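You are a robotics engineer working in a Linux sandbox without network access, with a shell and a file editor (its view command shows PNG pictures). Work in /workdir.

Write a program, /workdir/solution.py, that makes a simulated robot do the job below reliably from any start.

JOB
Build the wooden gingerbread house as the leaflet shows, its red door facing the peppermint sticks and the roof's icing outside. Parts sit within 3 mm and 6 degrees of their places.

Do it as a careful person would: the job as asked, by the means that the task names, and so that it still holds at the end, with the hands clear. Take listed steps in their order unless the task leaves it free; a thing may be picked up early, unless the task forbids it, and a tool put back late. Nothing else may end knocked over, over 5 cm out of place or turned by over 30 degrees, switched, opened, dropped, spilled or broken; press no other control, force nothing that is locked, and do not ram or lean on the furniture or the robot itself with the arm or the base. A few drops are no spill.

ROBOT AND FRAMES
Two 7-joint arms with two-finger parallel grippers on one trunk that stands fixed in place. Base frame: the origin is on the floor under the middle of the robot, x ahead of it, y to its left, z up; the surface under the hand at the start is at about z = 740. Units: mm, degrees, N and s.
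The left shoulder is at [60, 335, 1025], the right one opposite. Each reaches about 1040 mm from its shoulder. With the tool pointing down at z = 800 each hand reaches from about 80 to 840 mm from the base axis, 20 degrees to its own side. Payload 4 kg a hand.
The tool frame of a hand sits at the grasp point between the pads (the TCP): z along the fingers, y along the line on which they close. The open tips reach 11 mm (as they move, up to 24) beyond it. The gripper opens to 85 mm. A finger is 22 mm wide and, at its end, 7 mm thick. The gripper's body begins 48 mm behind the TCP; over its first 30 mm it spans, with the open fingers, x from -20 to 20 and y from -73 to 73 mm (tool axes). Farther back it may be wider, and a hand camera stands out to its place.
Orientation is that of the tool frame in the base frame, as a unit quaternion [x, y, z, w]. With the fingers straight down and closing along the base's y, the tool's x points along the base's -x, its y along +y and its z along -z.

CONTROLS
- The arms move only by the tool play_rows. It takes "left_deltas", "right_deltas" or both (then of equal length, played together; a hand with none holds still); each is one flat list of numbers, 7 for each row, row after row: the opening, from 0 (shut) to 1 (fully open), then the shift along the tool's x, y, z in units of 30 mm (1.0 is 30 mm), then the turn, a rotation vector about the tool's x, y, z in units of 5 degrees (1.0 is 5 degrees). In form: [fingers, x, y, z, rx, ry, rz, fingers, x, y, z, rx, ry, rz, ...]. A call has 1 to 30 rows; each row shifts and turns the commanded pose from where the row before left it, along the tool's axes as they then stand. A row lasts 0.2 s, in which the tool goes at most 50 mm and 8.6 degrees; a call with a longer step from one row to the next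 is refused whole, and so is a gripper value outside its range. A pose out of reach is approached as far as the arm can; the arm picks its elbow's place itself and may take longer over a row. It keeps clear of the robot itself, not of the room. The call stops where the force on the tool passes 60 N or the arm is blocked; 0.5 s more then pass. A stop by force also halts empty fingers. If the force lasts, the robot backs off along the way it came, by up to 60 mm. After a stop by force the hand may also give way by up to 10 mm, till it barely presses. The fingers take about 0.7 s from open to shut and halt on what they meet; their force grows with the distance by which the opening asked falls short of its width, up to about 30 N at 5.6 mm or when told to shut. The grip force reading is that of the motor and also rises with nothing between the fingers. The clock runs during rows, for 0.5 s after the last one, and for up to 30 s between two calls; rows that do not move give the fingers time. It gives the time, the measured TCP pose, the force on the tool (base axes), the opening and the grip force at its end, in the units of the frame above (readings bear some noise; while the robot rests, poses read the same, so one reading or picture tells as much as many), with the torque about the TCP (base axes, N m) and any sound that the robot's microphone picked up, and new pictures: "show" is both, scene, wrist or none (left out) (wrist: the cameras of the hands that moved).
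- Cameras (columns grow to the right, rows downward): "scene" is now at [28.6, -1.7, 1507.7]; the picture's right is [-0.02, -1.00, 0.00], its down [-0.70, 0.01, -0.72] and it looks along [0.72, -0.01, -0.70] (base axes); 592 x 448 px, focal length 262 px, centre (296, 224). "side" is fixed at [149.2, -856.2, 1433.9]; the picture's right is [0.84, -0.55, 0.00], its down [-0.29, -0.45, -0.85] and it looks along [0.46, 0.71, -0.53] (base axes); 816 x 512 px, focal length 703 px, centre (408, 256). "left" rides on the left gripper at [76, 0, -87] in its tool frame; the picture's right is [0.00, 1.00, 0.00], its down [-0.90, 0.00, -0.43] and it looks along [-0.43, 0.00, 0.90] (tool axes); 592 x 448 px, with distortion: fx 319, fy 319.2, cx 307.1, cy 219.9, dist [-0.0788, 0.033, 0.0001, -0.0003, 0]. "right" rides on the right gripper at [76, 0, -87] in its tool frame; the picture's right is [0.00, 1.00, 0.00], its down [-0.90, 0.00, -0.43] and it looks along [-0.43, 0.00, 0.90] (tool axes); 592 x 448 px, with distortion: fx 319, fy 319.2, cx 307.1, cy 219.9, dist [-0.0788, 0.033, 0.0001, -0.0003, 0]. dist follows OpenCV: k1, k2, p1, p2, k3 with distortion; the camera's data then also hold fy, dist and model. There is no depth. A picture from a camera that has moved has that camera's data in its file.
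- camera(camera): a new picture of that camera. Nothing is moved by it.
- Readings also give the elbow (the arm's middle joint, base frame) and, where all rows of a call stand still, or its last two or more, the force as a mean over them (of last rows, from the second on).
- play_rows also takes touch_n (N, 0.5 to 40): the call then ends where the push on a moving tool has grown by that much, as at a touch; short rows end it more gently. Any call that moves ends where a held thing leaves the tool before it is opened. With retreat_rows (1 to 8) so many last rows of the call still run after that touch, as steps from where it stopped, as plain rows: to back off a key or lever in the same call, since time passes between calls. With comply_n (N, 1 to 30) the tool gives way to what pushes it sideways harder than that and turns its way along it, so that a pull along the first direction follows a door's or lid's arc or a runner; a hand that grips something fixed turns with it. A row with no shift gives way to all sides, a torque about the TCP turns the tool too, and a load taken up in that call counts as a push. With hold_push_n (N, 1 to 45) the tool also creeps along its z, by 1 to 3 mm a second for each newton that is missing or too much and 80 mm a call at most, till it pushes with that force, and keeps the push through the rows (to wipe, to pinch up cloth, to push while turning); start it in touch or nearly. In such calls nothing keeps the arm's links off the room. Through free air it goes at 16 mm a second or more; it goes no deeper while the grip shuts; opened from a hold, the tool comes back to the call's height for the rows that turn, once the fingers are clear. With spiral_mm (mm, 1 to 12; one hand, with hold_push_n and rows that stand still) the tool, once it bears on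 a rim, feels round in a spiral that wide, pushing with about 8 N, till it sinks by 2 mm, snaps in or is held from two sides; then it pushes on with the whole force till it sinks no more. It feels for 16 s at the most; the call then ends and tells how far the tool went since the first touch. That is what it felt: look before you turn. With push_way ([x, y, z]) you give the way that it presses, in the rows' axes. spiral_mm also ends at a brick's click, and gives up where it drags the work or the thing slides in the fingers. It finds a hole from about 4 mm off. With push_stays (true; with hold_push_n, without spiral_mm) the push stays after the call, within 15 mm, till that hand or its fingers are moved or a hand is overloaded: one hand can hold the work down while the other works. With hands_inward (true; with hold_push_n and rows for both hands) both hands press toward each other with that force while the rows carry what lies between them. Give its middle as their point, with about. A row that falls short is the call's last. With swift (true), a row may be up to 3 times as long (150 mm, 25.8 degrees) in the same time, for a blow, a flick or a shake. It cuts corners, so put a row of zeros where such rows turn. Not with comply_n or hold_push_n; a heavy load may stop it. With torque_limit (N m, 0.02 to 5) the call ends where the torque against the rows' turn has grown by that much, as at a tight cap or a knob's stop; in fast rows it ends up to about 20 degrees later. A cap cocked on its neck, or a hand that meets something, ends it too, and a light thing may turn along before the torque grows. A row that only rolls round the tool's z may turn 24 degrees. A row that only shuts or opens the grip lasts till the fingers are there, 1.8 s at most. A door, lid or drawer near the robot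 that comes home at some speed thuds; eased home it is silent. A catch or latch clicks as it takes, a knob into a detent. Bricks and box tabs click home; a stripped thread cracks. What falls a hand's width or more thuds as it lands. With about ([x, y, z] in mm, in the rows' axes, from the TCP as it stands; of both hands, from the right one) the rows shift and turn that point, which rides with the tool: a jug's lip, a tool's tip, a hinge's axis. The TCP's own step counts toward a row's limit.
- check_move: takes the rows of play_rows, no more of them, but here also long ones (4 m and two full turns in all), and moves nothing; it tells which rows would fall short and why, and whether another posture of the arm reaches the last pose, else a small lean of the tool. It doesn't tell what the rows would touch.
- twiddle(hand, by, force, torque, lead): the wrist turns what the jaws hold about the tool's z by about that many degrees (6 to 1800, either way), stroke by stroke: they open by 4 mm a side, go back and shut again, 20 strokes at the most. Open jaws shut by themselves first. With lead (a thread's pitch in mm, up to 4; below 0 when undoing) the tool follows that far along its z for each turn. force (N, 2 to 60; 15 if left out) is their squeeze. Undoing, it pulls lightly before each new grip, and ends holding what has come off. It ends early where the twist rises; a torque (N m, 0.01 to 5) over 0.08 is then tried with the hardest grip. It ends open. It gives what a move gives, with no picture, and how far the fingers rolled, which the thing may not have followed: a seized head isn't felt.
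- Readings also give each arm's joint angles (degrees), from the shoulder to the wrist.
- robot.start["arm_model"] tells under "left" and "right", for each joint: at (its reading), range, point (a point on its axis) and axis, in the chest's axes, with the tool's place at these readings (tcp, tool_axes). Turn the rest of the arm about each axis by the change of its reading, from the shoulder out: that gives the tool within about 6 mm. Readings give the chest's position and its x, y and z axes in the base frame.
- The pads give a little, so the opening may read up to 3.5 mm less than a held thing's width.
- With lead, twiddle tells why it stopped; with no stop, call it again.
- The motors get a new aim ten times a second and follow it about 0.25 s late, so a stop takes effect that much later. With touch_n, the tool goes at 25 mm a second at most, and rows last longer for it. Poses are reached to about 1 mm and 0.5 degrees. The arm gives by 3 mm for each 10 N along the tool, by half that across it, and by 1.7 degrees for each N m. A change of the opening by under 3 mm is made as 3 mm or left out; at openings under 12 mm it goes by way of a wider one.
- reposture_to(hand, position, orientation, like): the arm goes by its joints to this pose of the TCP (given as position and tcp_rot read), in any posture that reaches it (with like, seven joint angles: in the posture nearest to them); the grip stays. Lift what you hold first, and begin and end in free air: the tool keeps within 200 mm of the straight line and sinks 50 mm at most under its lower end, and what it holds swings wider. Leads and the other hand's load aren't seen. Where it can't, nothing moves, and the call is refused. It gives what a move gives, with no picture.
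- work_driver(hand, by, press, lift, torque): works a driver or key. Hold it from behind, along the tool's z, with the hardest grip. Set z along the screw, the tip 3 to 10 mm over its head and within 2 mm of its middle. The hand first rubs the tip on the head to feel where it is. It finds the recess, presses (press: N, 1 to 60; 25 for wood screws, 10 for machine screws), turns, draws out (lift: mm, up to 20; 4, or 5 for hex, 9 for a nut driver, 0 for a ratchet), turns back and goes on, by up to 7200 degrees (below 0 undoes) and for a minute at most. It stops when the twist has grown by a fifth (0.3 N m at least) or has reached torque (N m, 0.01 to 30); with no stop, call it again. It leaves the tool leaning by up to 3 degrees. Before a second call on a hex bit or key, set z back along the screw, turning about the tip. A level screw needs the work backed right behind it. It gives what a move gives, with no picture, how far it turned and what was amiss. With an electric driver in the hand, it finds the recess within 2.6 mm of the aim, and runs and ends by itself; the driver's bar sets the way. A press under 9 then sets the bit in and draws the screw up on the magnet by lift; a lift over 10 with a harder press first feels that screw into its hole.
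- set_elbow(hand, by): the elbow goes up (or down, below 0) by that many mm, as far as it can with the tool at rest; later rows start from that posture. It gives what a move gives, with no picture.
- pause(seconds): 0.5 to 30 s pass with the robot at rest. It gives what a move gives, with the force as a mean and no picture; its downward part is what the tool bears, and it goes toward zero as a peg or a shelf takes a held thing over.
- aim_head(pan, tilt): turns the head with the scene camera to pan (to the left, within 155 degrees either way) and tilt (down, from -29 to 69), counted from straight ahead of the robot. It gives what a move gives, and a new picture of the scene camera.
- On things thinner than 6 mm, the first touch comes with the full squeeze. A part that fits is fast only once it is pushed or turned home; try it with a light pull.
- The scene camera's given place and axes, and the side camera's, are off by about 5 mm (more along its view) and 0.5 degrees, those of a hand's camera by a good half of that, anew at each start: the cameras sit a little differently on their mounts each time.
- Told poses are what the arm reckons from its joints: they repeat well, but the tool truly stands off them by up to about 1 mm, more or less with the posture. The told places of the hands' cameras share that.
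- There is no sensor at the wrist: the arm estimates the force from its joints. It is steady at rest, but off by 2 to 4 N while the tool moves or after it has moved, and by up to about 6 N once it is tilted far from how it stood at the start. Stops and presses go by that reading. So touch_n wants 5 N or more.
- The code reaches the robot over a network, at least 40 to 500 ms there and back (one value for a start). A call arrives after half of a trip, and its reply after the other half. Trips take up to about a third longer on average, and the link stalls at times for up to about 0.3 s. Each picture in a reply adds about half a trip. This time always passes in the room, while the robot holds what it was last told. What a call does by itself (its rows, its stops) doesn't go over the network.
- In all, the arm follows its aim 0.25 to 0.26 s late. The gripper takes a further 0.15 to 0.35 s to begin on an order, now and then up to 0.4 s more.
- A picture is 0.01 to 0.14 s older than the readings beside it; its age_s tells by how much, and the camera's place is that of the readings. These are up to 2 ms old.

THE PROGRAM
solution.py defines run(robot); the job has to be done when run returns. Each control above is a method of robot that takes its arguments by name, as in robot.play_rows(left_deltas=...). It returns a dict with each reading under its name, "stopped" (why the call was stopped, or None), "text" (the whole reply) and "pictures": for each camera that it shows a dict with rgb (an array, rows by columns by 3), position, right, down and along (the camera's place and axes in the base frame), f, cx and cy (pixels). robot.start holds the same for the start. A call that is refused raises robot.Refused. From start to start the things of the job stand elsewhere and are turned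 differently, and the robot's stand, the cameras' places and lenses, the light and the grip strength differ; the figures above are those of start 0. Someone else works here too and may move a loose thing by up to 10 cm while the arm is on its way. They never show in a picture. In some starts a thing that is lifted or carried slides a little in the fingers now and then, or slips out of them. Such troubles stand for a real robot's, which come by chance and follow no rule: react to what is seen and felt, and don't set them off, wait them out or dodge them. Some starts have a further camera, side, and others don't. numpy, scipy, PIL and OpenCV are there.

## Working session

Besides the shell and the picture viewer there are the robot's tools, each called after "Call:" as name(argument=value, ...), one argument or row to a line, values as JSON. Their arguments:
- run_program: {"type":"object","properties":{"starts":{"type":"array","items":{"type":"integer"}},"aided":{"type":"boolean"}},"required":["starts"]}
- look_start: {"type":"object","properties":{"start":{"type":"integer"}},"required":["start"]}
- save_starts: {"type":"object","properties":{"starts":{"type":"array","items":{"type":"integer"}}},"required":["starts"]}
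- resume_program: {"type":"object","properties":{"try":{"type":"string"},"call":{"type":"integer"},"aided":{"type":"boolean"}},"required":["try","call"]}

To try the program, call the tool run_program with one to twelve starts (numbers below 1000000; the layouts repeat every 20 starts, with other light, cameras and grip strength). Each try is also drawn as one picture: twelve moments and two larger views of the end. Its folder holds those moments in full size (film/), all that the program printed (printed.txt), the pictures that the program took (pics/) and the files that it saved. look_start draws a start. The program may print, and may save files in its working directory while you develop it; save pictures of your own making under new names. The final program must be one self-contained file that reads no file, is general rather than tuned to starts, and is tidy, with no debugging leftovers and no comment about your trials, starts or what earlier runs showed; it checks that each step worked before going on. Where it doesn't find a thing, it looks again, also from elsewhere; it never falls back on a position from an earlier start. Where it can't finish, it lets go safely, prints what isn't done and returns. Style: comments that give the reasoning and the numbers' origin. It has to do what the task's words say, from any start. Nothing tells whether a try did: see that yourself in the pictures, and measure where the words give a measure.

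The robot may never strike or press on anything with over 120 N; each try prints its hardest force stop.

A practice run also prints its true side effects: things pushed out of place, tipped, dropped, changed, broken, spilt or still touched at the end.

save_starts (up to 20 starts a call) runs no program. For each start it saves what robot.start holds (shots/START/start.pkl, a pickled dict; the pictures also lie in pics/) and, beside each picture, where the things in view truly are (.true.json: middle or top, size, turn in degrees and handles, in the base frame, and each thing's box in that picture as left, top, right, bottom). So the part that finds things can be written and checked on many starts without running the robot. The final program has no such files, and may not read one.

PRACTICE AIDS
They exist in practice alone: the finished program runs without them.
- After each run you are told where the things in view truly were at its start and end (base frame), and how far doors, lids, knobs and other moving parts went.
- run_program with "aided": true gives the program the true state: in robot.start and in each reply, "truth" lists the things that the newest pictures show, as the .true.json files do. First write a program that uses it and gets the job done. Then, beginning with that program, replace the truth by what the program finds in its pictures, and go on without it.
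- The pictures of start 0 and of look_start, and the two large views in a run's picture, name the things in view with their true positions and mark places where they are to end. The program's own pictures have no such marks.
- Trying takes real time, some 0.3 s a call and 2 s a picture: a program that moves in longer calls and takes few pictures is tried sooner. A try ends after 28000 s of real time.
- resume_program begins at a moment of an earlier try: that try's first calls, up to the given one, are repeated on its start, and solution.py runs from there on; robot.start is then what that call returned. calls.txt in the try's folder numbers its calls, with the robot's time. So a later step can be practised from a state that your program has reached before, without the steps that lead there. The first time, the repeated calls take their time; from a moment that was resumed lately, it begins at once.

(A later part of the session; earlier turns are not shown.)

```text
    job.build()
    ~~~~~~~~~^^
  File "solution.py", line 1786, in build
    inspected = len(to_do) if self.inspect() else None
                              ~~~~~~~~~~~~^^
  File "solution.py", line 1891, in g
    r = f(s, *a, **k)
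  File "solution.py", line 1744, in inspect
    return all(self.verify(arm, part, views) for part in self.kit.on(base))
  File "solution.py", line 1744, in <genexpr>
    return all(self.verify(arm, part, views) for part in self.kit.on(base))
               ~~~~~~~~~~~^^^^^^^^^^^^^^^^^^
  File "solution.py", line 1891, in g
    r = f(s, *a, **k)
  File "solution.py", line 1371, in verify
    if self.seems_home(part, views) or self.seems_home(part, views := self.close_views(arm, part)):
                                                                      ~~~~~~~~~~~~~~~~^^^^^^^^^^^
  File "solution.py", line 1326, in close_views
    return self.look_round(arm, part.middle, (180, 230, 290, 350), part)
           ~~~~~~~~~~~~~~~^^^^^^^^^^^^^^^^^^^^^^^^^^^^^^^^^^^^^^^^^^^^^^
  File "solution.py", line 1930, in g
    views = f(s, *a, **k)
  File "solution.py", line 1242, in look_round
    views = list(itertools.islice(filter(None, views), count))
  File "solution.py", line 1241, in <genexpr>
    views = (self.look_from(arm, yaw, target, distances, part) for yaw in yaws)
             ~~~~~~~~~~~~~~^^^^^^^^^^^^^^^^^^^^^^^^^^^^^^^^^^^
  File "solution.py", line 1232, in look_from
    if self.open_above(arm, tool, 25, 85) and self.try_travel(arm, tool):
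                                              ~~~~~~~~~~~~~~~^^^^^^^^^^^
  File "solution.py", line 1191, in try_travel
    arm.move(*waypoints[:-1] if stay_high else waypoints, step=22 if arm.load else 40)
    ~~~~~~~~^^^^^^^^^^^^^^^^^^^^^^^^^^^^^^^^^^^^^^^^^^^^^^^^^^^^^^^^^^^^^^^^^^^^^^^^^^
  File "solution.py", line 1881, in _move2
    r = _move(s, *w, **k)
  File "solution.py", line 1039, in move
    poses = poses[len(stretch):] and [stretch[-1], *poses[len(stretch):]][mm < 4 and degrees < 1:]
                                     ~~~~~~~~~~~~~~~~~~~~~~~~~~~~~~~~~~~~^^^^^^^^^^^^^^^^^^^^^^^^^
TypeError: slice indices must be integers or None or have an __index__ method

start 59: the program crashed; ended at 455 s after 259 calls; force stops 0; side effects: none; picture: runs/016_start59/film.png
truly, at the start (base frame, mm): door gable middle [462.0, 150.0, 825.0], turned -90.0 degrees; window gable middle [514.0, 150.0, 825.0], turned -90.0 degrees; side wall panel middle [414.0, 150.0, 799.0], turned -90.0 degrees; side wall panel middle [364.0, 150.0, 799.0], turned -90.0 degrees; roof panel middle [517.0, -350.0, 801.0], turned -90.0 degrees; roof panel middle [467.0, -350.0, 801.0], turned -90.0 degrees; chimney middle [404.0, -350.0, 792.0], turned -90.0 degrees; fir tree middle [309.0, 190.0, 802.0], turned -90.0 degrees; fir tree middle [309.0, 110.0, 802.0], turned -90.0 degrees; peppermint stick middle [364.0, -295.0, 790.0], turned -90.0 degrees; peppermint stick middle [364.0, -405.0, 790.0], turned -90.0 degrees; red gumdrop middle [309.0, -405.0, 777.0], turned -90.0 degrees; yellow gumdrop middle [309.0, -295.0, 777.0], turned -90.0 degrees; green gumdrop middle [309.0, -350.0, 777.0], turned -90.0 degrees; slotted block middle [409.0, -350.0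, 763.0], turned -90.0 degrees; snow base middle [399.0, -100.0, 764.0], turned -90.0 degrees
truly, at the end (base frame, mm): door gable middle [382.0, -100.0, 827.0], turned -90.0 degrees; window gable middle [474.0, -100.0, 827.0], turned -90.0 degrees; side wall panel middle [429.0, -150.0, 801.0], turned 180.0 degrees; side wall panel middle [429.0, -50.0, 801.0], turned 180.0 degrees; roof panel middle [430.0, -67.0, 865.0], turned 180.0 degrees; roof panel middle [428.0, -133.0, 865.0], turned 0.0 degrees; chimney middle [404.0, -350.0, 792.0], turned -90.0 degrees; fir tree middle [309.0, 190.0, 802.0], turned -90.0 degrees; fir tree middle [309.0, 110.0, 802.0], turned -90.0 degrees; peppermint stick middle [364.0, -295.0, 790.0], turned -90.0 degrees; peppermint stick middle [364.0, -405.0, 790.0], turned -90.0 degrees; red gumdrop middle [309.0, -405.0, 777.0], turned -90.0 degrees; yellow gumdrop middle [309.0, -295.0, 777.0], turned -90.0 degrees; green gumdrop middle [309.0, -350.0, 777.0], turned -90.0 degrees; snow base middle [399.0, -100.0, 764.0], turned -90.0 degrees; oak pastry board middle [409.0, -100.0, 747.0], turned -90.0 degrees
<frozen runpy>", line 203, in _run_module_as_main
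  File "<frozen runpy>", line 88, in _run_code
  File "solution.py", line 1923, in run
    _run(robot)
    ~~~~^^^^^^^
  File "solution.py", line 1822, in run
    job.build()
    ~~~~~~~~~^^
  File "solution.py", line 1786, in build
    inspected = len(to_do) if self.inspect() else None
                              ~~~~~~~~~~~~^^
  File "solution.py", line 1891, in g
    r = f(s, *a, **k)
  File "solution.py", line 1744, in inspect
    return all(self.verify(arm, part, views) for part in self.kit.on(base))
  File "solution.py", line 1744, in <genexpr>
    return all(self.verify(arm, part, views) for part in self.kit.on(base))
               ~~~~~~~~~~~^^^^^^^^^^^^^^^^^^
  File "solution.py", line 1891, in g
    r = f(s, *a, **k)
  File "solution.py", line 1371, in verify
    if self.seems_home(part, views) or self.seems_home(part, views := self.close_views(arm, part)):
                                                                      ~~~~~~~~~~~~~~~~^^^^^^^^^^^
  File "solution.py", line 1326, in close_views
    return self.look_round(arm, part.middle, (180, 230, 290, 350), part)
           ~~~~~~~~~~~~~~~^^^^^^^^^^^^^^^^^^^^^^^^^^^^^^^^^^^^^^^^^^^^^^
  File "solution.py", line 1930, in g
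    views = f(s, *a, **k)
  File "solution.py", line 1242, in look_round
    views = list(itertools.islice(filter(None, views), count))
  File "solution.py", line 1241, in <genexpr>
    views = (self.look_from(arm, yaw, target, distances, part) for yaw in yaws)
             ~~~~~~~~~~~~~~^^^^^^^^^^^^^^^^^^^^^^^^^^^^^^^^^^^
  File "solution.py", line 1232, in look_from
    if self.open_above(arm, tool, 25, 85) and self.try_travel(arm, tool):
                                              ~~~~~~~~~~~~~~~^^^^^^^^^^^
  File "solution.py", line 1191, in try_travel
    arm.move(*waypoints[:-1] if stay_high else waypoints, step=22 if arm.load else 40)
    ~~~~~~~~^^^^^^^^^^^^^^^^^^^^^^^^^^^^^^^^^^^^^^^^^^^^^^^^^^^^^^^^^^^^^^^^^^^^^^^^^^
  File "solution.py", line 1881, in _move2
    r = _move(s, *w, **k)
  File "solution.py", line 1039, in move
    poses = poses[len(stretch):] and [stretch[-1], *poses[len(stretch):]][mm < 4 and degrees < 1:]
                                     ~~~~~~~~~~~~~~~~~~~~~~~~~~~~~~~~~~~~^^^^^^^^^^^^^^^^^^^^^^^^^
TypeError: slice indices must be integers or None or have an __index__ method
```

```bash
cd /workdir; ls; ls src dev runs; wc -l src/*; cat dev/mk.sh dev/ed.py dev/dbg.py dev/rec.py dev/drop.py dev/lg.sh
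```

```text
__pycache__
dev
pics
runs
shots
solution.py
src
start0
v
dev:
P.json
base.py
cal.py
dbg.py
drop.py
e1.py
e2.py
e3.py
e4.py
e5.py
e6.py
e7.py
ed.py
found.pkl
lg.sh
lib.py
logm.py
mk.sh
mksmp.py
mont.py
mounts.pkl
old_e_arm.py
pv.py
r1.py
r2.py
rec.py
replay.py
shapes.py
smp.py
t1.py
t10.py
t11.py
t12.py
t13.py
t14.py
t15.py
t16.py
t17.py
t18.py
t19.py
t2.py
t20.py
t21.py
t22.py
t23.py
t24.py
t3.py
t4.py
t5.py
t6.py
t7.py
t8.py
t9.py
tr.py
vis.py

runs:
002_start0
003_start0
004_start0
005_start0
006_start0
007_start0
008_start1
008_start19
008_start3
009_start0
009_start15
009_start16
009_start19
010_start19
011_start20
011_start39
012_start39
013_start21
013_start22
013_start24
013_start25
013_start26
013_start27
013_start28
013_start29
014_start26
015_start40
015_start41
015_start42
015_start43
015_start44
015_start45
016_start46
016_start47
016_start48
016_start49
016_start50
016_start51
016_start52
016_start53
016_start54
016_start57
016_start58
016_start59

src:
a_geom.py
b_models.py
c_vision.py
d_kit.py
e_arm.py
f_job.py
g_job.py
   71 src/a_geom.py
  328 src/b_models.py
  349 src/c_vision.py
  168 src/d_kit.py
  185 src/e_arm.py
  279 src/f_job.py
  446 src/g_job.py
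 1826 total
#!/bin/bash
# usage: mk.sh file...  -> solution.py from the library and these files
cd /workdir; cat src/[a-y]_*.py "$@" > solution.py; python -m py_compile solution.py && wc -l solution.py
def sub(f,a,b):
    f='/workdir/'+f; s=open(f).read(); assert s.count(a)==1,(f,a,s.count(a)); open(f,'w').write(s.replace(a,b))
def cut(f,a,z,b):
    """replaces from a up to (not including) z"""
    f='/workdir/'+f; s=open(f).read(); assert s.count(a)==1,(f,a,s.count(a)); i=s.index(a); j=s.index(z,i+len(a)) if z else len(s); open(f,'w').write(s[:i]+b+s[j:])
A,B,C,D,E,F,G=('src/'+n for n in ('a_geom.py','b_models.py','c_vision.py','d_kit.py','e_arm.py','f_job.py','g_job.py'))

# ======== dev only: logging
import sys, traceback
LOG = open('log.txt', 'w')
CTX = dict(truth=None, t=0, n=0)
def log(*a):
    print('[%d %.0f]' % (CTX['n'], CTX['t']), *a, file=LOG); LOG.flush()
_dump = Rec._dump
def _dump2(s, x):
    _dump(s, x); n, kw, r = x
    if n != 'start': CTX['n'] += 1
    if isinstance(r, dict):
        CTX['t'] = r.get('time_s', CTX['t'])
        if r.get('truth') and r.get('pictures'): CTX['truth'] = r['truth']
        if r.get('stopped') and "row's line" not in r['stopped']: log('STOPPED', r['stopped'])
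        snd = [l for l in r.get('text', '').split('\n') if 'sound' in l or 'heard' in l]
        if snd: log('SOUND', snd)
        if n == 'check_move' and 'would fall short' in r['text']: log('CHECK', r['text'][:300].replace('\n', ' | '))
Rec._dump = _dump2
def truth_of(b):
    key = {'wall': 'side wall', 'roof': 'roof', 'stick': 'stick', 'tree': 'tree'}.get(getattr(b, 'kind', ''), 'slotted' if 'block' in b.name else b.name)
    c = [t for t in CTX['truth'] or [] if key in t['name']]
    if not c: return ''
    t = min(c, key=lambda t: np.linalg.norm(t['centre'] - b.middle))
    return 'truth-model %s yaw %s tilt %s' % (t['centre'] - b.middle, t['yaw'], t['tilt'])
_fit = Fit.__init__
QUIET = [0]
def _fit2(s, body, *a, **k):
    _fit(s, body, *a, **k)
    if not QUIET[0]: log('   fit', body.name, 'match %.2f n %d' % (s.match, s.count), s.step, truth_of(body))
Fit.__init__ = _fit2
_move = Arm.move
def _move2(s, *w, **k):
    r = _move(s, *w, **k)
    log('   move', s.name, k.get('touch') or '', 'TOUCH' if r else '', 'at', s.at[:3, 3], 'err', s.at[:3, 3] - w[-1][:3, 3], '%.2f' % apart(s.at, w[-1])[1], 'w', s.width, 'q', s.joints.round().astype(int))
    return r
Arm.move = _move2
def _wrap(name):
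    f = getattr(Job, name)
    def g(s, *a, **k):
        log(name, *[x.name for x in a if hasattr(x, 'name')])
        t = time.process_time()
        try:
            r = f(s, *a, **k)
        except (Trouble, s.robot.Refused) as e:
            log('TROUBLE in', name, e); raise
        if isinstance(r, (bool, np.bool_, float)): log('  ->', name, r)
        if time.process_time() - t > 8: log('  cpu', name, '%.0f' % (time.process_time() - t))
        return r
    setattr(Job, name, g)
for _n in ('calibrate', 'pick', 'insert', 'lay_roof', 'look_at_load', 'take', 'fetch', 'poke', 'drag', 'hand_over', 'measure_hold', 'straighten',
           'inspect', 'find', 'look_closely', 'verify', 'set_down', 'loose_grasps'): _wrap(_n)
_cal = calibrate
def calibrate(arm, base, s):
    r = _cal(arm, base, s); log('MOUNT', arm.name, pose_step(arm.mount), 'base', pose_step(base.pose), 'worst %.1f' % r, arm.white); return r
_best = best_fit
def best_fit(part, *a):
    QUIET[0] += 1
    try: f = _best(part, *a)
    finally: QUIET[0] -= 1
    log('   best', part.name, 'match %.2f n %d' % (f.match, f.count), 'at', part.middle, 'tilt %.0f' % np.degrees(np.arccos(np.clip(part.pose[2, 2], -1, 1))), truth_of(part))
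    return f
_take = Job.take
def _take2(s, arm, part, grasp):
    y, l = arm.yaw_and_lean(part.pose @ grasp.pose)
    log('   GRASP', 'w %.0f/%.0f tip %s yaw %.0f lean %s' % (grasp.width, grasp.opening, apply(grasp.pose, (0, 0, finger_tip(grasp.width))).round(), y, l.round()), 'placing' * grasp.for_placing)
    return _take(s, arm, part, grasp)
Job.take = _take2
_job_init = Job.__init__
def _job_init2(s, robot):
    _job_init(s, Rec(robot))
Job.__init__ = _job_init2
_run = run
def run(robot):
    try:
        _run(robot)
    finally:
        print('time %.0f calls %d' % (CTX['t'], CTX['n']))
SAMPLES = []
def _hook(name, kind):
    f = getattr(Job, name)
    def g(s, *a, **k):
        views = f(s, *a, **k)
        part = a[3] if len(a) > 3 else CTX.get('sought')
        if part is not None and sum(o['name'] == part.name for o in SAMPLES) < 4:
            SAMPLES.append(dict(call=CTX['n'], name=part.name, kind='close' if len(a) > 3 else 'far', calls=[v.call for v in views],
                                cal=(a[0].mount, a[0].white, a[0].world), cam=a[0].name,
                                hands=[[(h.pose, w) for h, w in zip(v.hands, v.widths)] for v in views],
                                bodies=[(b.name, b.pose, getattr(b, 'state', None)) for b in (s.kit.board, *s.kit.holders, *s.kit.parts)]))
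            pickle.dump(SAMPLES, open('locs2.pkl', 'wb'))
        return views
    setattr(Job, name, g)
_hook('look_round', '')
_look = Job.look
def _look2(s, arm):
    v = _look(s, arm); v.call = CTX['n']; v.widths = [a.width for a in s.arms]; return v
Job.look = _look2
_find = Job.find
def _find2(s, part):
    CTX['sought'] = part
    try: return _find(s, part)
    finally: CTX['sought'] = None
Job.find = _find2
_safe = Arm.safe_stretch
def _safe2(s, poses):
    n = CTX['n']; r = _safe(s, poses)
    if len(r) < len(poses) or CTX['n'] > n: log('ELBOW', s.name, len(r), len(poses), 'raised', CTX['n'] - n, 'gaps', s.elbow_gaps(poses)[[0, -1]], s.joints)
    return r
Arm.safe_stretch = _safe2
import pickle, time
np.set_printoptions(suppress=True, precision=2, linewidth=200)
class Rec:
    """dev only: records every call so a run can be replayed offline"""
    def __init__(s, robot):
        s._r = robot; s.Refused = robot.Refused; s.start = robot.start
        s._f = open('rec.pkl', 'wb'); s._dump(('start', {}, s._pack(robot.start)))
    def _dump(s, x): pickle.dump(x, s._f); s._f.flush()
    def _pack(s, r):
        r = dict(r)
        if r.get('pictures'):
            r['pictures'] = {k: {**p, 'rgb': cv2.imencode('.png', np.asarray(p['rgb']))[1]} for k, p in r['pictures'].items()}
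        return r
    def __getattr__(s, name):
        f = getattr(s._r, name)
        def call(**kw):
            try: r = f(**kw)
            except s.Refused as e:
                s._dump((name, kw, ('refused', str(e)))); raise
            s._dump((name, kw, s._pack(r))); return r
        return call

# ======== dev only: practice drops
RNG = np.random.default_rng(int(time.time() * 1e6) % 2 ** 32)
DROP = set()
_travel = Job.travel
def _travel2(s, arm, goal, stay_high=False):
    if arm.load and arm.load.name in DROP:
        DROP.discard(arm.load.name)
        w = s.routes(arm, goal)[0][:-1]
        k = int(RNG.integers(1, len(w)))
        poses = arm.steps(w[:k + 1], 22, 7.5)
        if len(poses) > 25: arm.move(*poses[:-25], step=23); poses = poses[-25:]
        d = arm.deltas(poses); rows = d[arm.name + '_deltas']
        for r in range(max(0, len(rows) - 21), len(rows), 7): rows[r] = (arm.grasp.width + 8) / 85
        part = arm.load; arm.load = None
        arm.read(s.robot.play_rows(**d))
        arm.grip(arm.grasp.width + 12)
        part.put(part.pose, None); part.state = 'lost'
        log('PRACTICE DROP', part.name, k, len(w), part.middle - s.kit.base.pose[:3, 3])
        raise Trouble('practice drop')
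    return _travel(s, arm, goal, stay_high)
Job.travel = _travel2
_names = [p.name for p in Kit(np.eye(4)).parts]
DROP.update(RNG.choice(_names, 4, replace=False))
print('practice drops:', ', '.join(n for n in _names if n in DROP))
#!/bin/bash
# lg.sh run [from-call] [to-call]
awk -v a=${2:-0} -v b=${3:-99999} '{n=substr($1,2)+0; if(n>=a&&n<=b)print}' /workdir/runs/$1/log.txt | sed 's/truth-model/tm/; s/  */ /g; s/\[ /[/g; s/ \]/]/g; s/ q \[.*//; s/match //' | cut -c1-150
```

```bash
cd /workdir; cat src/a_*.py src/b_*.py
```

```text
import contextlib
import functools
import itertools
import typing

import cv2
import numpy as np
from scipy.optimize import least_squares
from scipy.spatial import ConvexHull
from scipy.spatial.transform import Rotation

# ---------------------------------------------------------------- poses
# A pose is a 4 x 4 matrix; lengths are in mm and angles in degrees.


def vec(*values):
    return np.array(values, float)


def unit(v):
    return v / np.maximum(np.linalg.norm(v, axis=-1, keepdims=True), 1e-9)


def ranked(rated):
    """From pairs of a merit and a thing: the things, the best first."""
    return [thing for _, thing in sorted(rated, key=lambda pair: -pair[0])]


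def pose(position=(0, 0, 0), rotation=None):
    T = np.eye(4)
    T[:3, 3] = position
    if rotation is not None:
        T[:3, :3] = rotation
    return T


def shift(x=0.0, y=0.0, z=0.0):
    return pose((x, y, z))


def turn(x=0.0, y=0.0, z=0.0):
    """The turn with this rotation vector."""
    return pose(rotation=cv2.Rodrigues(np.radians(vec(x, y, z)))[0])


def step_pose(step):
    """The pose for six numbers: a shift and a rotation vector."""
    return shift(*step[:3]) @ turn(*step[3:])


def pose_step(T):
    return np.r_[T[:3, 3], Rotation.from_matrix(T[:3, :3]).as_rotvec(degrees=True)]


def inverse(T):
    return pose(-T[:3, :3].T @ T[:3, 3], T[:3, :3].T)


def apply(T, points):
    return np.asarray(points) @ T[:3, :3].T + T[:3, 3]


def apart(A, B):
    """How far two poses are apart: mm and degrees."""
    step = pose_step(inverse(A) @ B)
    return np.linalg.norm(step[:3]), np.linalg.norm(step[3:])


UP = vec(0, 0, 1)
FINGERS_DOWN = turn(y=180)

# ---------------------------------------------------------------- shapes
# The kit's and the gripper's measures were taken from hand-camera pictures. A part's own frame
# has z up and its origin where the part meets the top of its holder; plates are thin along x.

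# Colours as a top face shows them, for a camera that shows the snow base as 200, 200, 200.
PAINTS = dict(snow=(200, 200, 200), hole=(85, 85, 85), oak=(172, 134, 96), slot=(60, 45, 30),
              board=(92, 75, 60), table=(96, 70, 54), ginger=(147, 81, 40), icing=(215, 215, 215),
              pane=(210, 165, 65), door=(145, 52, 46), brick=(138, 42, 36), fir=(60, 105, 60),
              red=(177, 62, 56), yellow=(204, 165, 53), green=(78, 128, 83), stripe=(170, 55, 55),
              hand=(45, 45, 50), room=(96, 70, 54))
PAINT = {name: number for number, name in enumerate(PAINTS)}
COLOURS = np.array(list(PAINTS.values()), np.float32)
TAB = 12.0      # every tab, peg and tenon goes this deep into its holder
PLATE = 6.0     # thickness of the plates
TEXELS = 4      # per mm, of the painted faces
SKIN = 4.0


def along(corners, spacing):
    """Points about `spacing` apart along pairs of corners, and the direction at each."""
    points, ways = [], []
    for a, b in corners:
        count = max(1, int(round(np.linalg.norm(b - a) / spacing)))
        points.append(a + np.outer((np.arange(count) + 0.5) / count, b - a))
        ways.append(np.tile(unit(b - a), (count, 1)))
    return np.vstack(points), np.vstack(ways)


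def ring(points):
    return list(zip(points, np.roll(points, -1, 0)))


class Solid:
    """A convex piece, stretched between polygons that have equally many corners."""

    def __init__(self, paint, *polygons):
        polygons = [np.array(p, float) for p in polygons]
        self.paint = PAINT[paint]
        self.corners = np.vstack(polygons)
        self.planes = np.unique(ConvexHull(self.corners).equations.round(5), axis=0)
        self.lines = [line for p in polygons for line in ring(p)]
        self.lines += [line for a, b in zip(polygons, polygons[1:]) for line in zip(a, b)]


def prism(paint, outline, low=-PLATE / 2, high=PLATE / 2):
    """An outline in y and z, drawn out along x."""
    return Solid(paint, *([(x, y, z) for y, z in outline] for x in (low, high)))


def rectangle(left, right, low, high):
    return np.array([(left, low), (right, low), (right, high), (left, high)], float)


def box(paint, x, y, z):
    return prism(paint, rectangle(*y, *z), *x)


def circle(x, y, radius, sides=16):
    a = np.linspace(0, 2 * np.pi, sides, endpoint=False)
    return np.c_[x + radius * np.cos(a), y + radius * np.sin(a)]


def turned(paint, *levels, sides=16):
    """A round piece about z, from (radius, height) pairs."""
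    return Solid(paint, *(np.c_[circle(0, 0, r, sides), np.full(sides, z)] for r, z in levels))


def mirrored(outline):
    return np.array(outline, float) * (-1, 1)


def stroke(line, width):
    """The outline of a line of icing."""
    across = unit(np.gradient(line, axis=0))[:, ::-1] * (-width / 2, width / 2)
    return np.vstack([line + across, (line - across)[::-1]])


class Print:
    """Polygons painted on the face where coordinate `axis` equals `level`."""

    def __init__(self, axis, level, *figures):
        self.axis, self.level = axis, level
        self.others = [k for k in range(3) if k != axis]
        corners = np.vstack([polygon for _, polygon in figures])
        self.low = corners.min(0) - 1
        size = ((corners.max(0) + 1 - self.low) * TEXELS).astype(int)
        self.texture = np.full(size[::-1], -1, np.int16)
        self.lines = []
        for paint, polygon in figures:
            fine = np.round((polygon - self.low) * TEXELS * 16).astype(np.int32)
            cv2.fillPoly(self.texture, [fine], PAINT[paint], shift=4)
            self.lines += ring(np.insert(np.array(polygon, float), axis, level, 1))

    def paint_over(self, points, paints):
        texel = np.round((points[:, self.others] - self.low) * TEXELS).astype(int)
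        on = np.flatnonzero((abs(points[:, self.axis] - self.level) < 0.02) & (texel >= 0).all(1)
                            & (texel < self.texture.shape[::-1]).all(1))
        found = self.texture[texel[on, 1], texel[on, 0]]
        paints[on[found >= 0]] = found[found >= 0]


class Stripes:
    """The two red bands that wind round a peppermint stick."""

    def __init__(self, radius, low, high, period, width, start):
        self.low, self.high, self.period, self.width, self.start = low, high, period, width, start
        z = np.linspace(low, high, 49)
        self.lines = []
        for offset in (0, width, period, period + width):
            a = np.pi * (z - start - offset) / period
            helix = np.c_[radius * np.cos(a), radius * np.sin(a), z]
            self.lines += zip(helix, helix[1:])

    def paint_over(self, points, paints):
        x, y, z = points.T
        phase = (z - self.start - self.period * np.arctan2(y, x) / np.pi) % self.period
        paints[(phase < self.width) & (z > self.low) & (z < self.high)] = PAINT['stripe']


class Shape:
    """Convex solids with prints on them."""

    def __init__(self, solids, prints=(), spacing=1.5):
        self.solids, self.prints, self.spacing = solids, prints, spacing
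        self.corners = np.vstack([s.corners for s in solids])
        self.low, self.high = self.corners.min(0), self.corners.max(0)
        self.middle = (self.low + self.high) / 2
        self.radius = np.linalg.norm(self.corners - self.middle, axis=1).max()

    def edges(self):
        return along([line for piece in (*self.solids, *self.prints) for line in piece.lines], self.spacing)

    def frame(self):
        """Points along the solids' edges: where two convex solids meet, an edge of one is in the other."""
        points = along([line for solid in self.solids for line in solid.lines], max(3, self.radius / 40))[0]
        points = np.vstack([self.corners, points])
        return points[np.unique(np.round(points / 2), axis=0, return_index=True)[1]]

    def skin(self):
        """Points strewn over the outside, one for each SKIN square mm, with their normals and paints."""
        random = np.random.default_rng(0)
        pieces = []
        for solid in self.solids:
            hull = ConvexHull(solid.corners)
            facets = solid.corners[hull.simplices]
            areas = np.linalg.norm(np.cross(facets[:, 1] - facets[:, 0], facets[:, 2] - facets[:, 0]), axis=1)
            chosen = random.choice(len(areas), int(hull.area / SKIN), p=areas / areas.sum())
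            points = (facets[chosen] * random.dirichlet((1, 1, 1), len(chosen))[..., None]).sum(1)
            pieces.append((points, hull.equations[chosen, :3], np.full(len(chosen), solid.paint)))
        points, normals, paints = (np.concatenate(column) for column in zip(*pieces))
        for figure in self.prints:
            figure.paint_over(points, paints)
        outside = random.permutation(np.flatnonzero(self.heights(points + 0.2 * normals) > 0))
        return points[outside], normals[outside], paints[outside]

    def heights(self, points):
        """How far each point is outside (a little too little off corners); below 0 it is inside."""
        return np.min([(s.planes[:, :3] @ points.T + s.planes[:, 3:]).max(0) for s in self.solids], axis=0)

    def gap(self, points, limit):
        """How near these points come, if nearer than `limit`."""
        reach = max(limit, 0)
        points = points[((points > self.low - reach) & (points < self.high + reach)).all(1)]
        return min(limit, self.heights(points).min()) if len(points) else limit


def tab(width, paint='ginger'):
    """A plate's tab; its end is chamfered by 1 mm."""
    levels = ((1, -TAB), (0, 1 - TAB), (0, 0))
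    return Solid(paint, *(np.c_[rectangle(c - PLATE / 2, PLATE / 2 - c, c - width / 2, width / 2 - c), np.full(4, z)]
                          for c, z in levels))


def windows(near, far, low, high):
    """Two windows, one on each side: a white frame with four yellow panes."""
    figures = []
    y, z = (near + far) / 2, (low + high) / 2
    columns, rows = ((near + 2.5, y - 1.2), (y + 1.2, far - 2.5)), ((low + 2.5, z - 1.2), (z + 1.2, high - 2.5))
    for side in (1, -1):
        figures.append(('icing', rectangle(near, far, low, high) * (side, 1)))
        figures += [('pane', rectangle(*ys, *zs) * (side, 1)) for ys in columns for zs in rows]
    return figures


# The roof rests on the gables' slopes, with its lower edge in the corner of their hooks.
HOOK = vec(64.3, 64.0)
APEX = 118.0
SLOPE = np.degrees(np.arctan2(APEX - HOOK[1], HOOK[0]))
ROOF_LENGTH = 83.0


def gable(with_door):
    hook = [(55.7, 48.2), (76, 65.3), (71.5, 70.1), (55.7, 56.7)]
    solids = [tab(60), prism('ginger', rectangle(-55.7, 55.7, 0, 56.7)), prism('ginger', hook), prism('ginger', mirrored(hook)),
              prism('ginger', [(-55.7, 56.7), (55.7, 56.7), HOOK, (0, APEX), HOOK * (-1, 1)])]
    u, t = np.linspace(-5, 5, 61), np.linspace(0, 2 * np.pi, 32, endpoint=False)
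    scallops = stroke(np.c_[9.86 * u, 110.8 - 8.28 * abs(u) - 3.4 * abs(np.sin(np.pi * u))], 2.8)
    heart = 0.67 * np.c_[16 * np.sin(t) ** 3, 13 * np.cos(t) - 5 * np.cos(2 * t) - 2 * np.cos(3 * t) - np.cos(4 * t)] + (0, 80.6)
    icing = [('icing', scallops), ('icing', heart)]
    if with_door:
        arch = [(15.5 * np.cos(a), 38.8 + 15.5 * np.sin(a)) for a in np.linspace(0, np.pi, 9)]
        solids.append(prism('door', [(-15.5, 0), (15.5, 0), *arch], -6, -3))
        return Shape(solids, [Print(0, -3, *icing, *windows(24.5, 45, 24.5, 50.9))])
    return Shape(solids, [Print(0, x, *icing, *windows(8.8, 36.1, 24.5, 50.9)) for x in (-3, 3)])


def wall():
    return Shape([tab(44), prism('ginger', rectangle(-40.9, 40.9, 0, 66))],
                 [Print(0, x, *windows(6.9, 29.3, 19.1, 46.6)) for x in (-3, 3)])


def tree():
    tiers = ((22.7, 6.2, 9.1, 28.3), (17.7, 28.3, 6.2, 48.4), (12.7, 48.4, 0.2, 71.3))
    return Shape([tab(16), prism('fir', rectangle(-11.8, 11.8, 0, 6.2))]
                 + [prism('fir', [(-a, low), (a, low), (b, high), (-b, high)]) for a, low, b, high in tiers], spacing=1)


def roof():
    """A panel with a notch for the chimney, icing on its front and a batten on its back."""
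    top = ROOF_LENGTH - TAB
    u = np.linspace(-3, 3, 61)
    icing = [('icing', stroke(np.c_[19.6 * u, 54.5 - 15.8 * row - 10.2 * abs(np.sin(np.pi * (u + row / 2)))], 2.7))
             for row in range(4)]
    batten = Solid('ginger', *(np.insert(rectangle(-y, y, 23.5, 31.5), 0, x, 1) for x, y in ((3, 41), (8, 38))))
    return Shape([box('ginger', (-3, 3), (-62.3, 62.3), (-TAB, top - 11)), batten]
                 + [box('ginger', (-3, 3), y, (top - 11, top)) for y in ((-62.3, -9.5), (9.5, 62.3))], [Print(0, -3, *icing)])


def chimney():
    """Its underside is cut to straddle the ridge; the tenon goes into the panels' notches."""
    half = [(0, 17.5), (16, 4.5), (16, 47), (0, 47)]
    return Shape([prism('brick', half, -14.8, 14.8), prism('brick', mirrored(half), -14.8, 14.8),
                  box('brick', (-8, 8), (-7, 7), (-TAB, 17.5)), box('icing', (-15.2, 15.2), (-16.2, 16.2), (47, 51.5))], spacing=1)


def stick():
    return Shape([turned('icing', (5, -TAB), (6, 1 - TAB), (6, 46.5), (5, 47.5))], [Stripes(6, -10, 44, 14, 6.3, 11.7)], 1)


def gumdrop(colour):
    return Shape([turned('oak', (3, -11.5), (4, -10.5), (4, 0)), turned(colour, (11, 0), (10.4, 14), (9, 18.6), (5.5, 20.5))], spacing=1)


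def slot(x, y, length_x, length_y):
    return rectangle(x - length_x / 2, x + length_x / 2, y - length_y / 2, y + length_y / 2)


def snow_base():
    holes = [slot(75, 0, 6.8, 60.8), slot(-15, 0, 6.8, 60.8), circle(-80, 0, 4.4)]
    for side in (1, -1):
        holes += [slot(30, 50 * side, 44.8, 6.8), slot(-22, 98 * side, 6.8, 16.8),
                  circle(-47, 32 * side, 6.4), circle(-76, 80 * side, 4.4)]
    return Shape([box('snow', (-100, 100), (-125, 125), (-20, 0))], [Print(2, 0, *(('hole', h) for h in holes))], 2)


def slotted_block(holes):
    return Shape([box('oak', (-125, 125), (-78, 78), (-18, 0))], [Print(2, 0, *(('slot', h) for h in holes))], 2)


def link(a, b, thickness, width):
    """A bar of the finger linkage from joint a to joint b (y, z in the tool's frame)."""
    way = unit(b - a) * thickness / 2
    across = way[::-1] * (-1, 1)
    return [a - way + across, a - way - across, b + way - across, b + way + across], width / 2


def finger_tip(opening):
    """How far the tips reach beyond the TCP: each finger swings on a link of 57.5 mm."""
    return np.sqrt(57.5 ** 2 - (opening / 2 - 5.7) ** 2) - 33.3


@functools.lru_cache(maxsize=None)
def gripper(opening):
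    """The hand in the tool's frame: pads and finger links, then palm, wrist and camera."""
    y, tip = opening / 2, finger_tip(opening)
    knuckle = vec(y + 7.5, tip - 44.5)
    heel = knuckle + (18, -6.5)
    crank = vec(30.6, -83.8)
    swing = np.radians(46) * (1 - opening / 85)
    crank_end = crank + 31.8 * vec(np.cos(swing - 0.13), np.sin(swing - 0.13))
    pieces = [(rectangle(y, y + 6.5, tip - 37.5, tip), 11),
              (rectangle(y + 6.5, y + 10.5, tip - 37.5, tip - 8), 8),
              ([(y + 1.5, tip - 37.5), (y + 10.5, tip - 30), heel + (6, 3), heel + (3, -6), (y + 1.5, tip - 50)], 13.5),
              link(vec(13.2, -77.8), knuckle, 12, 39), link(crank_end, heel, 12, 27), link(crank, crank_end, 14, 27)]
    solids = [prism('hand', np.array(outline, float) * (side, 1), -half, half)
              for outline, half in pieces for side in (1, -1)]
    solids += [box('hand', (-16, 16), (-24, 24), (-100, -49)), box('hand', (-30, 30), (-38, 38), (-100, -75)),
               turned('hand', (39, -135), (39, -97), sides=10), turned('hand', (48, -340), (48, -135), sides=10),
               box('hand', (-57, -33), (-15, 15), (-122, -80)), box('hand', (30, 83), (-47, 47), (-160, -133)),
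               box('hand', (63, 98), (-15, 15), (-118, -88))]
    return Shape(solids, spacing=1)


class Body:
    """A shape that stands somewhere, on its own or on (or in the hand of) another body."""

    def __init__(self, name, shape, local, parent=None):
        self.name, self.shape, self.local, self.parent = name, shape, local, parent

    @property
    def pose(self):
        return self.local if self.parent is None else self.parent.pose @ self.local

    def put(self, T, parent):
        """Going by way of six numbers keeps rounding errors from piling up in the rotation."""
        self.parent = parent
        self.local = step_pose(pose_step(T if parent is None else inverse(parent.pose) @ T))

    @property
    def middle(self):
        return apply(self.pose, self.shape.middle)


def clearance(shape, T, bodies, limit):
    """The least gap, up to `limit`, between a shape at pose T and the bodies; below 0 they overlap."""
    back = inverse(T)
    for body in bodies:
        relative = back @ body.pose
        middle = apply(relative, body.shape.middle)
        if np.linalg.norm(middle - np.clip(middle, shape.low, shape.high)) < body.shape.radius + max(limit, 0):
            limit = shape.gap(apply(relative, body.shape.frame), limit)
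            limit = body.shape.gap(apply(inverse(relative), shape.frame), limit)
    return limit
```

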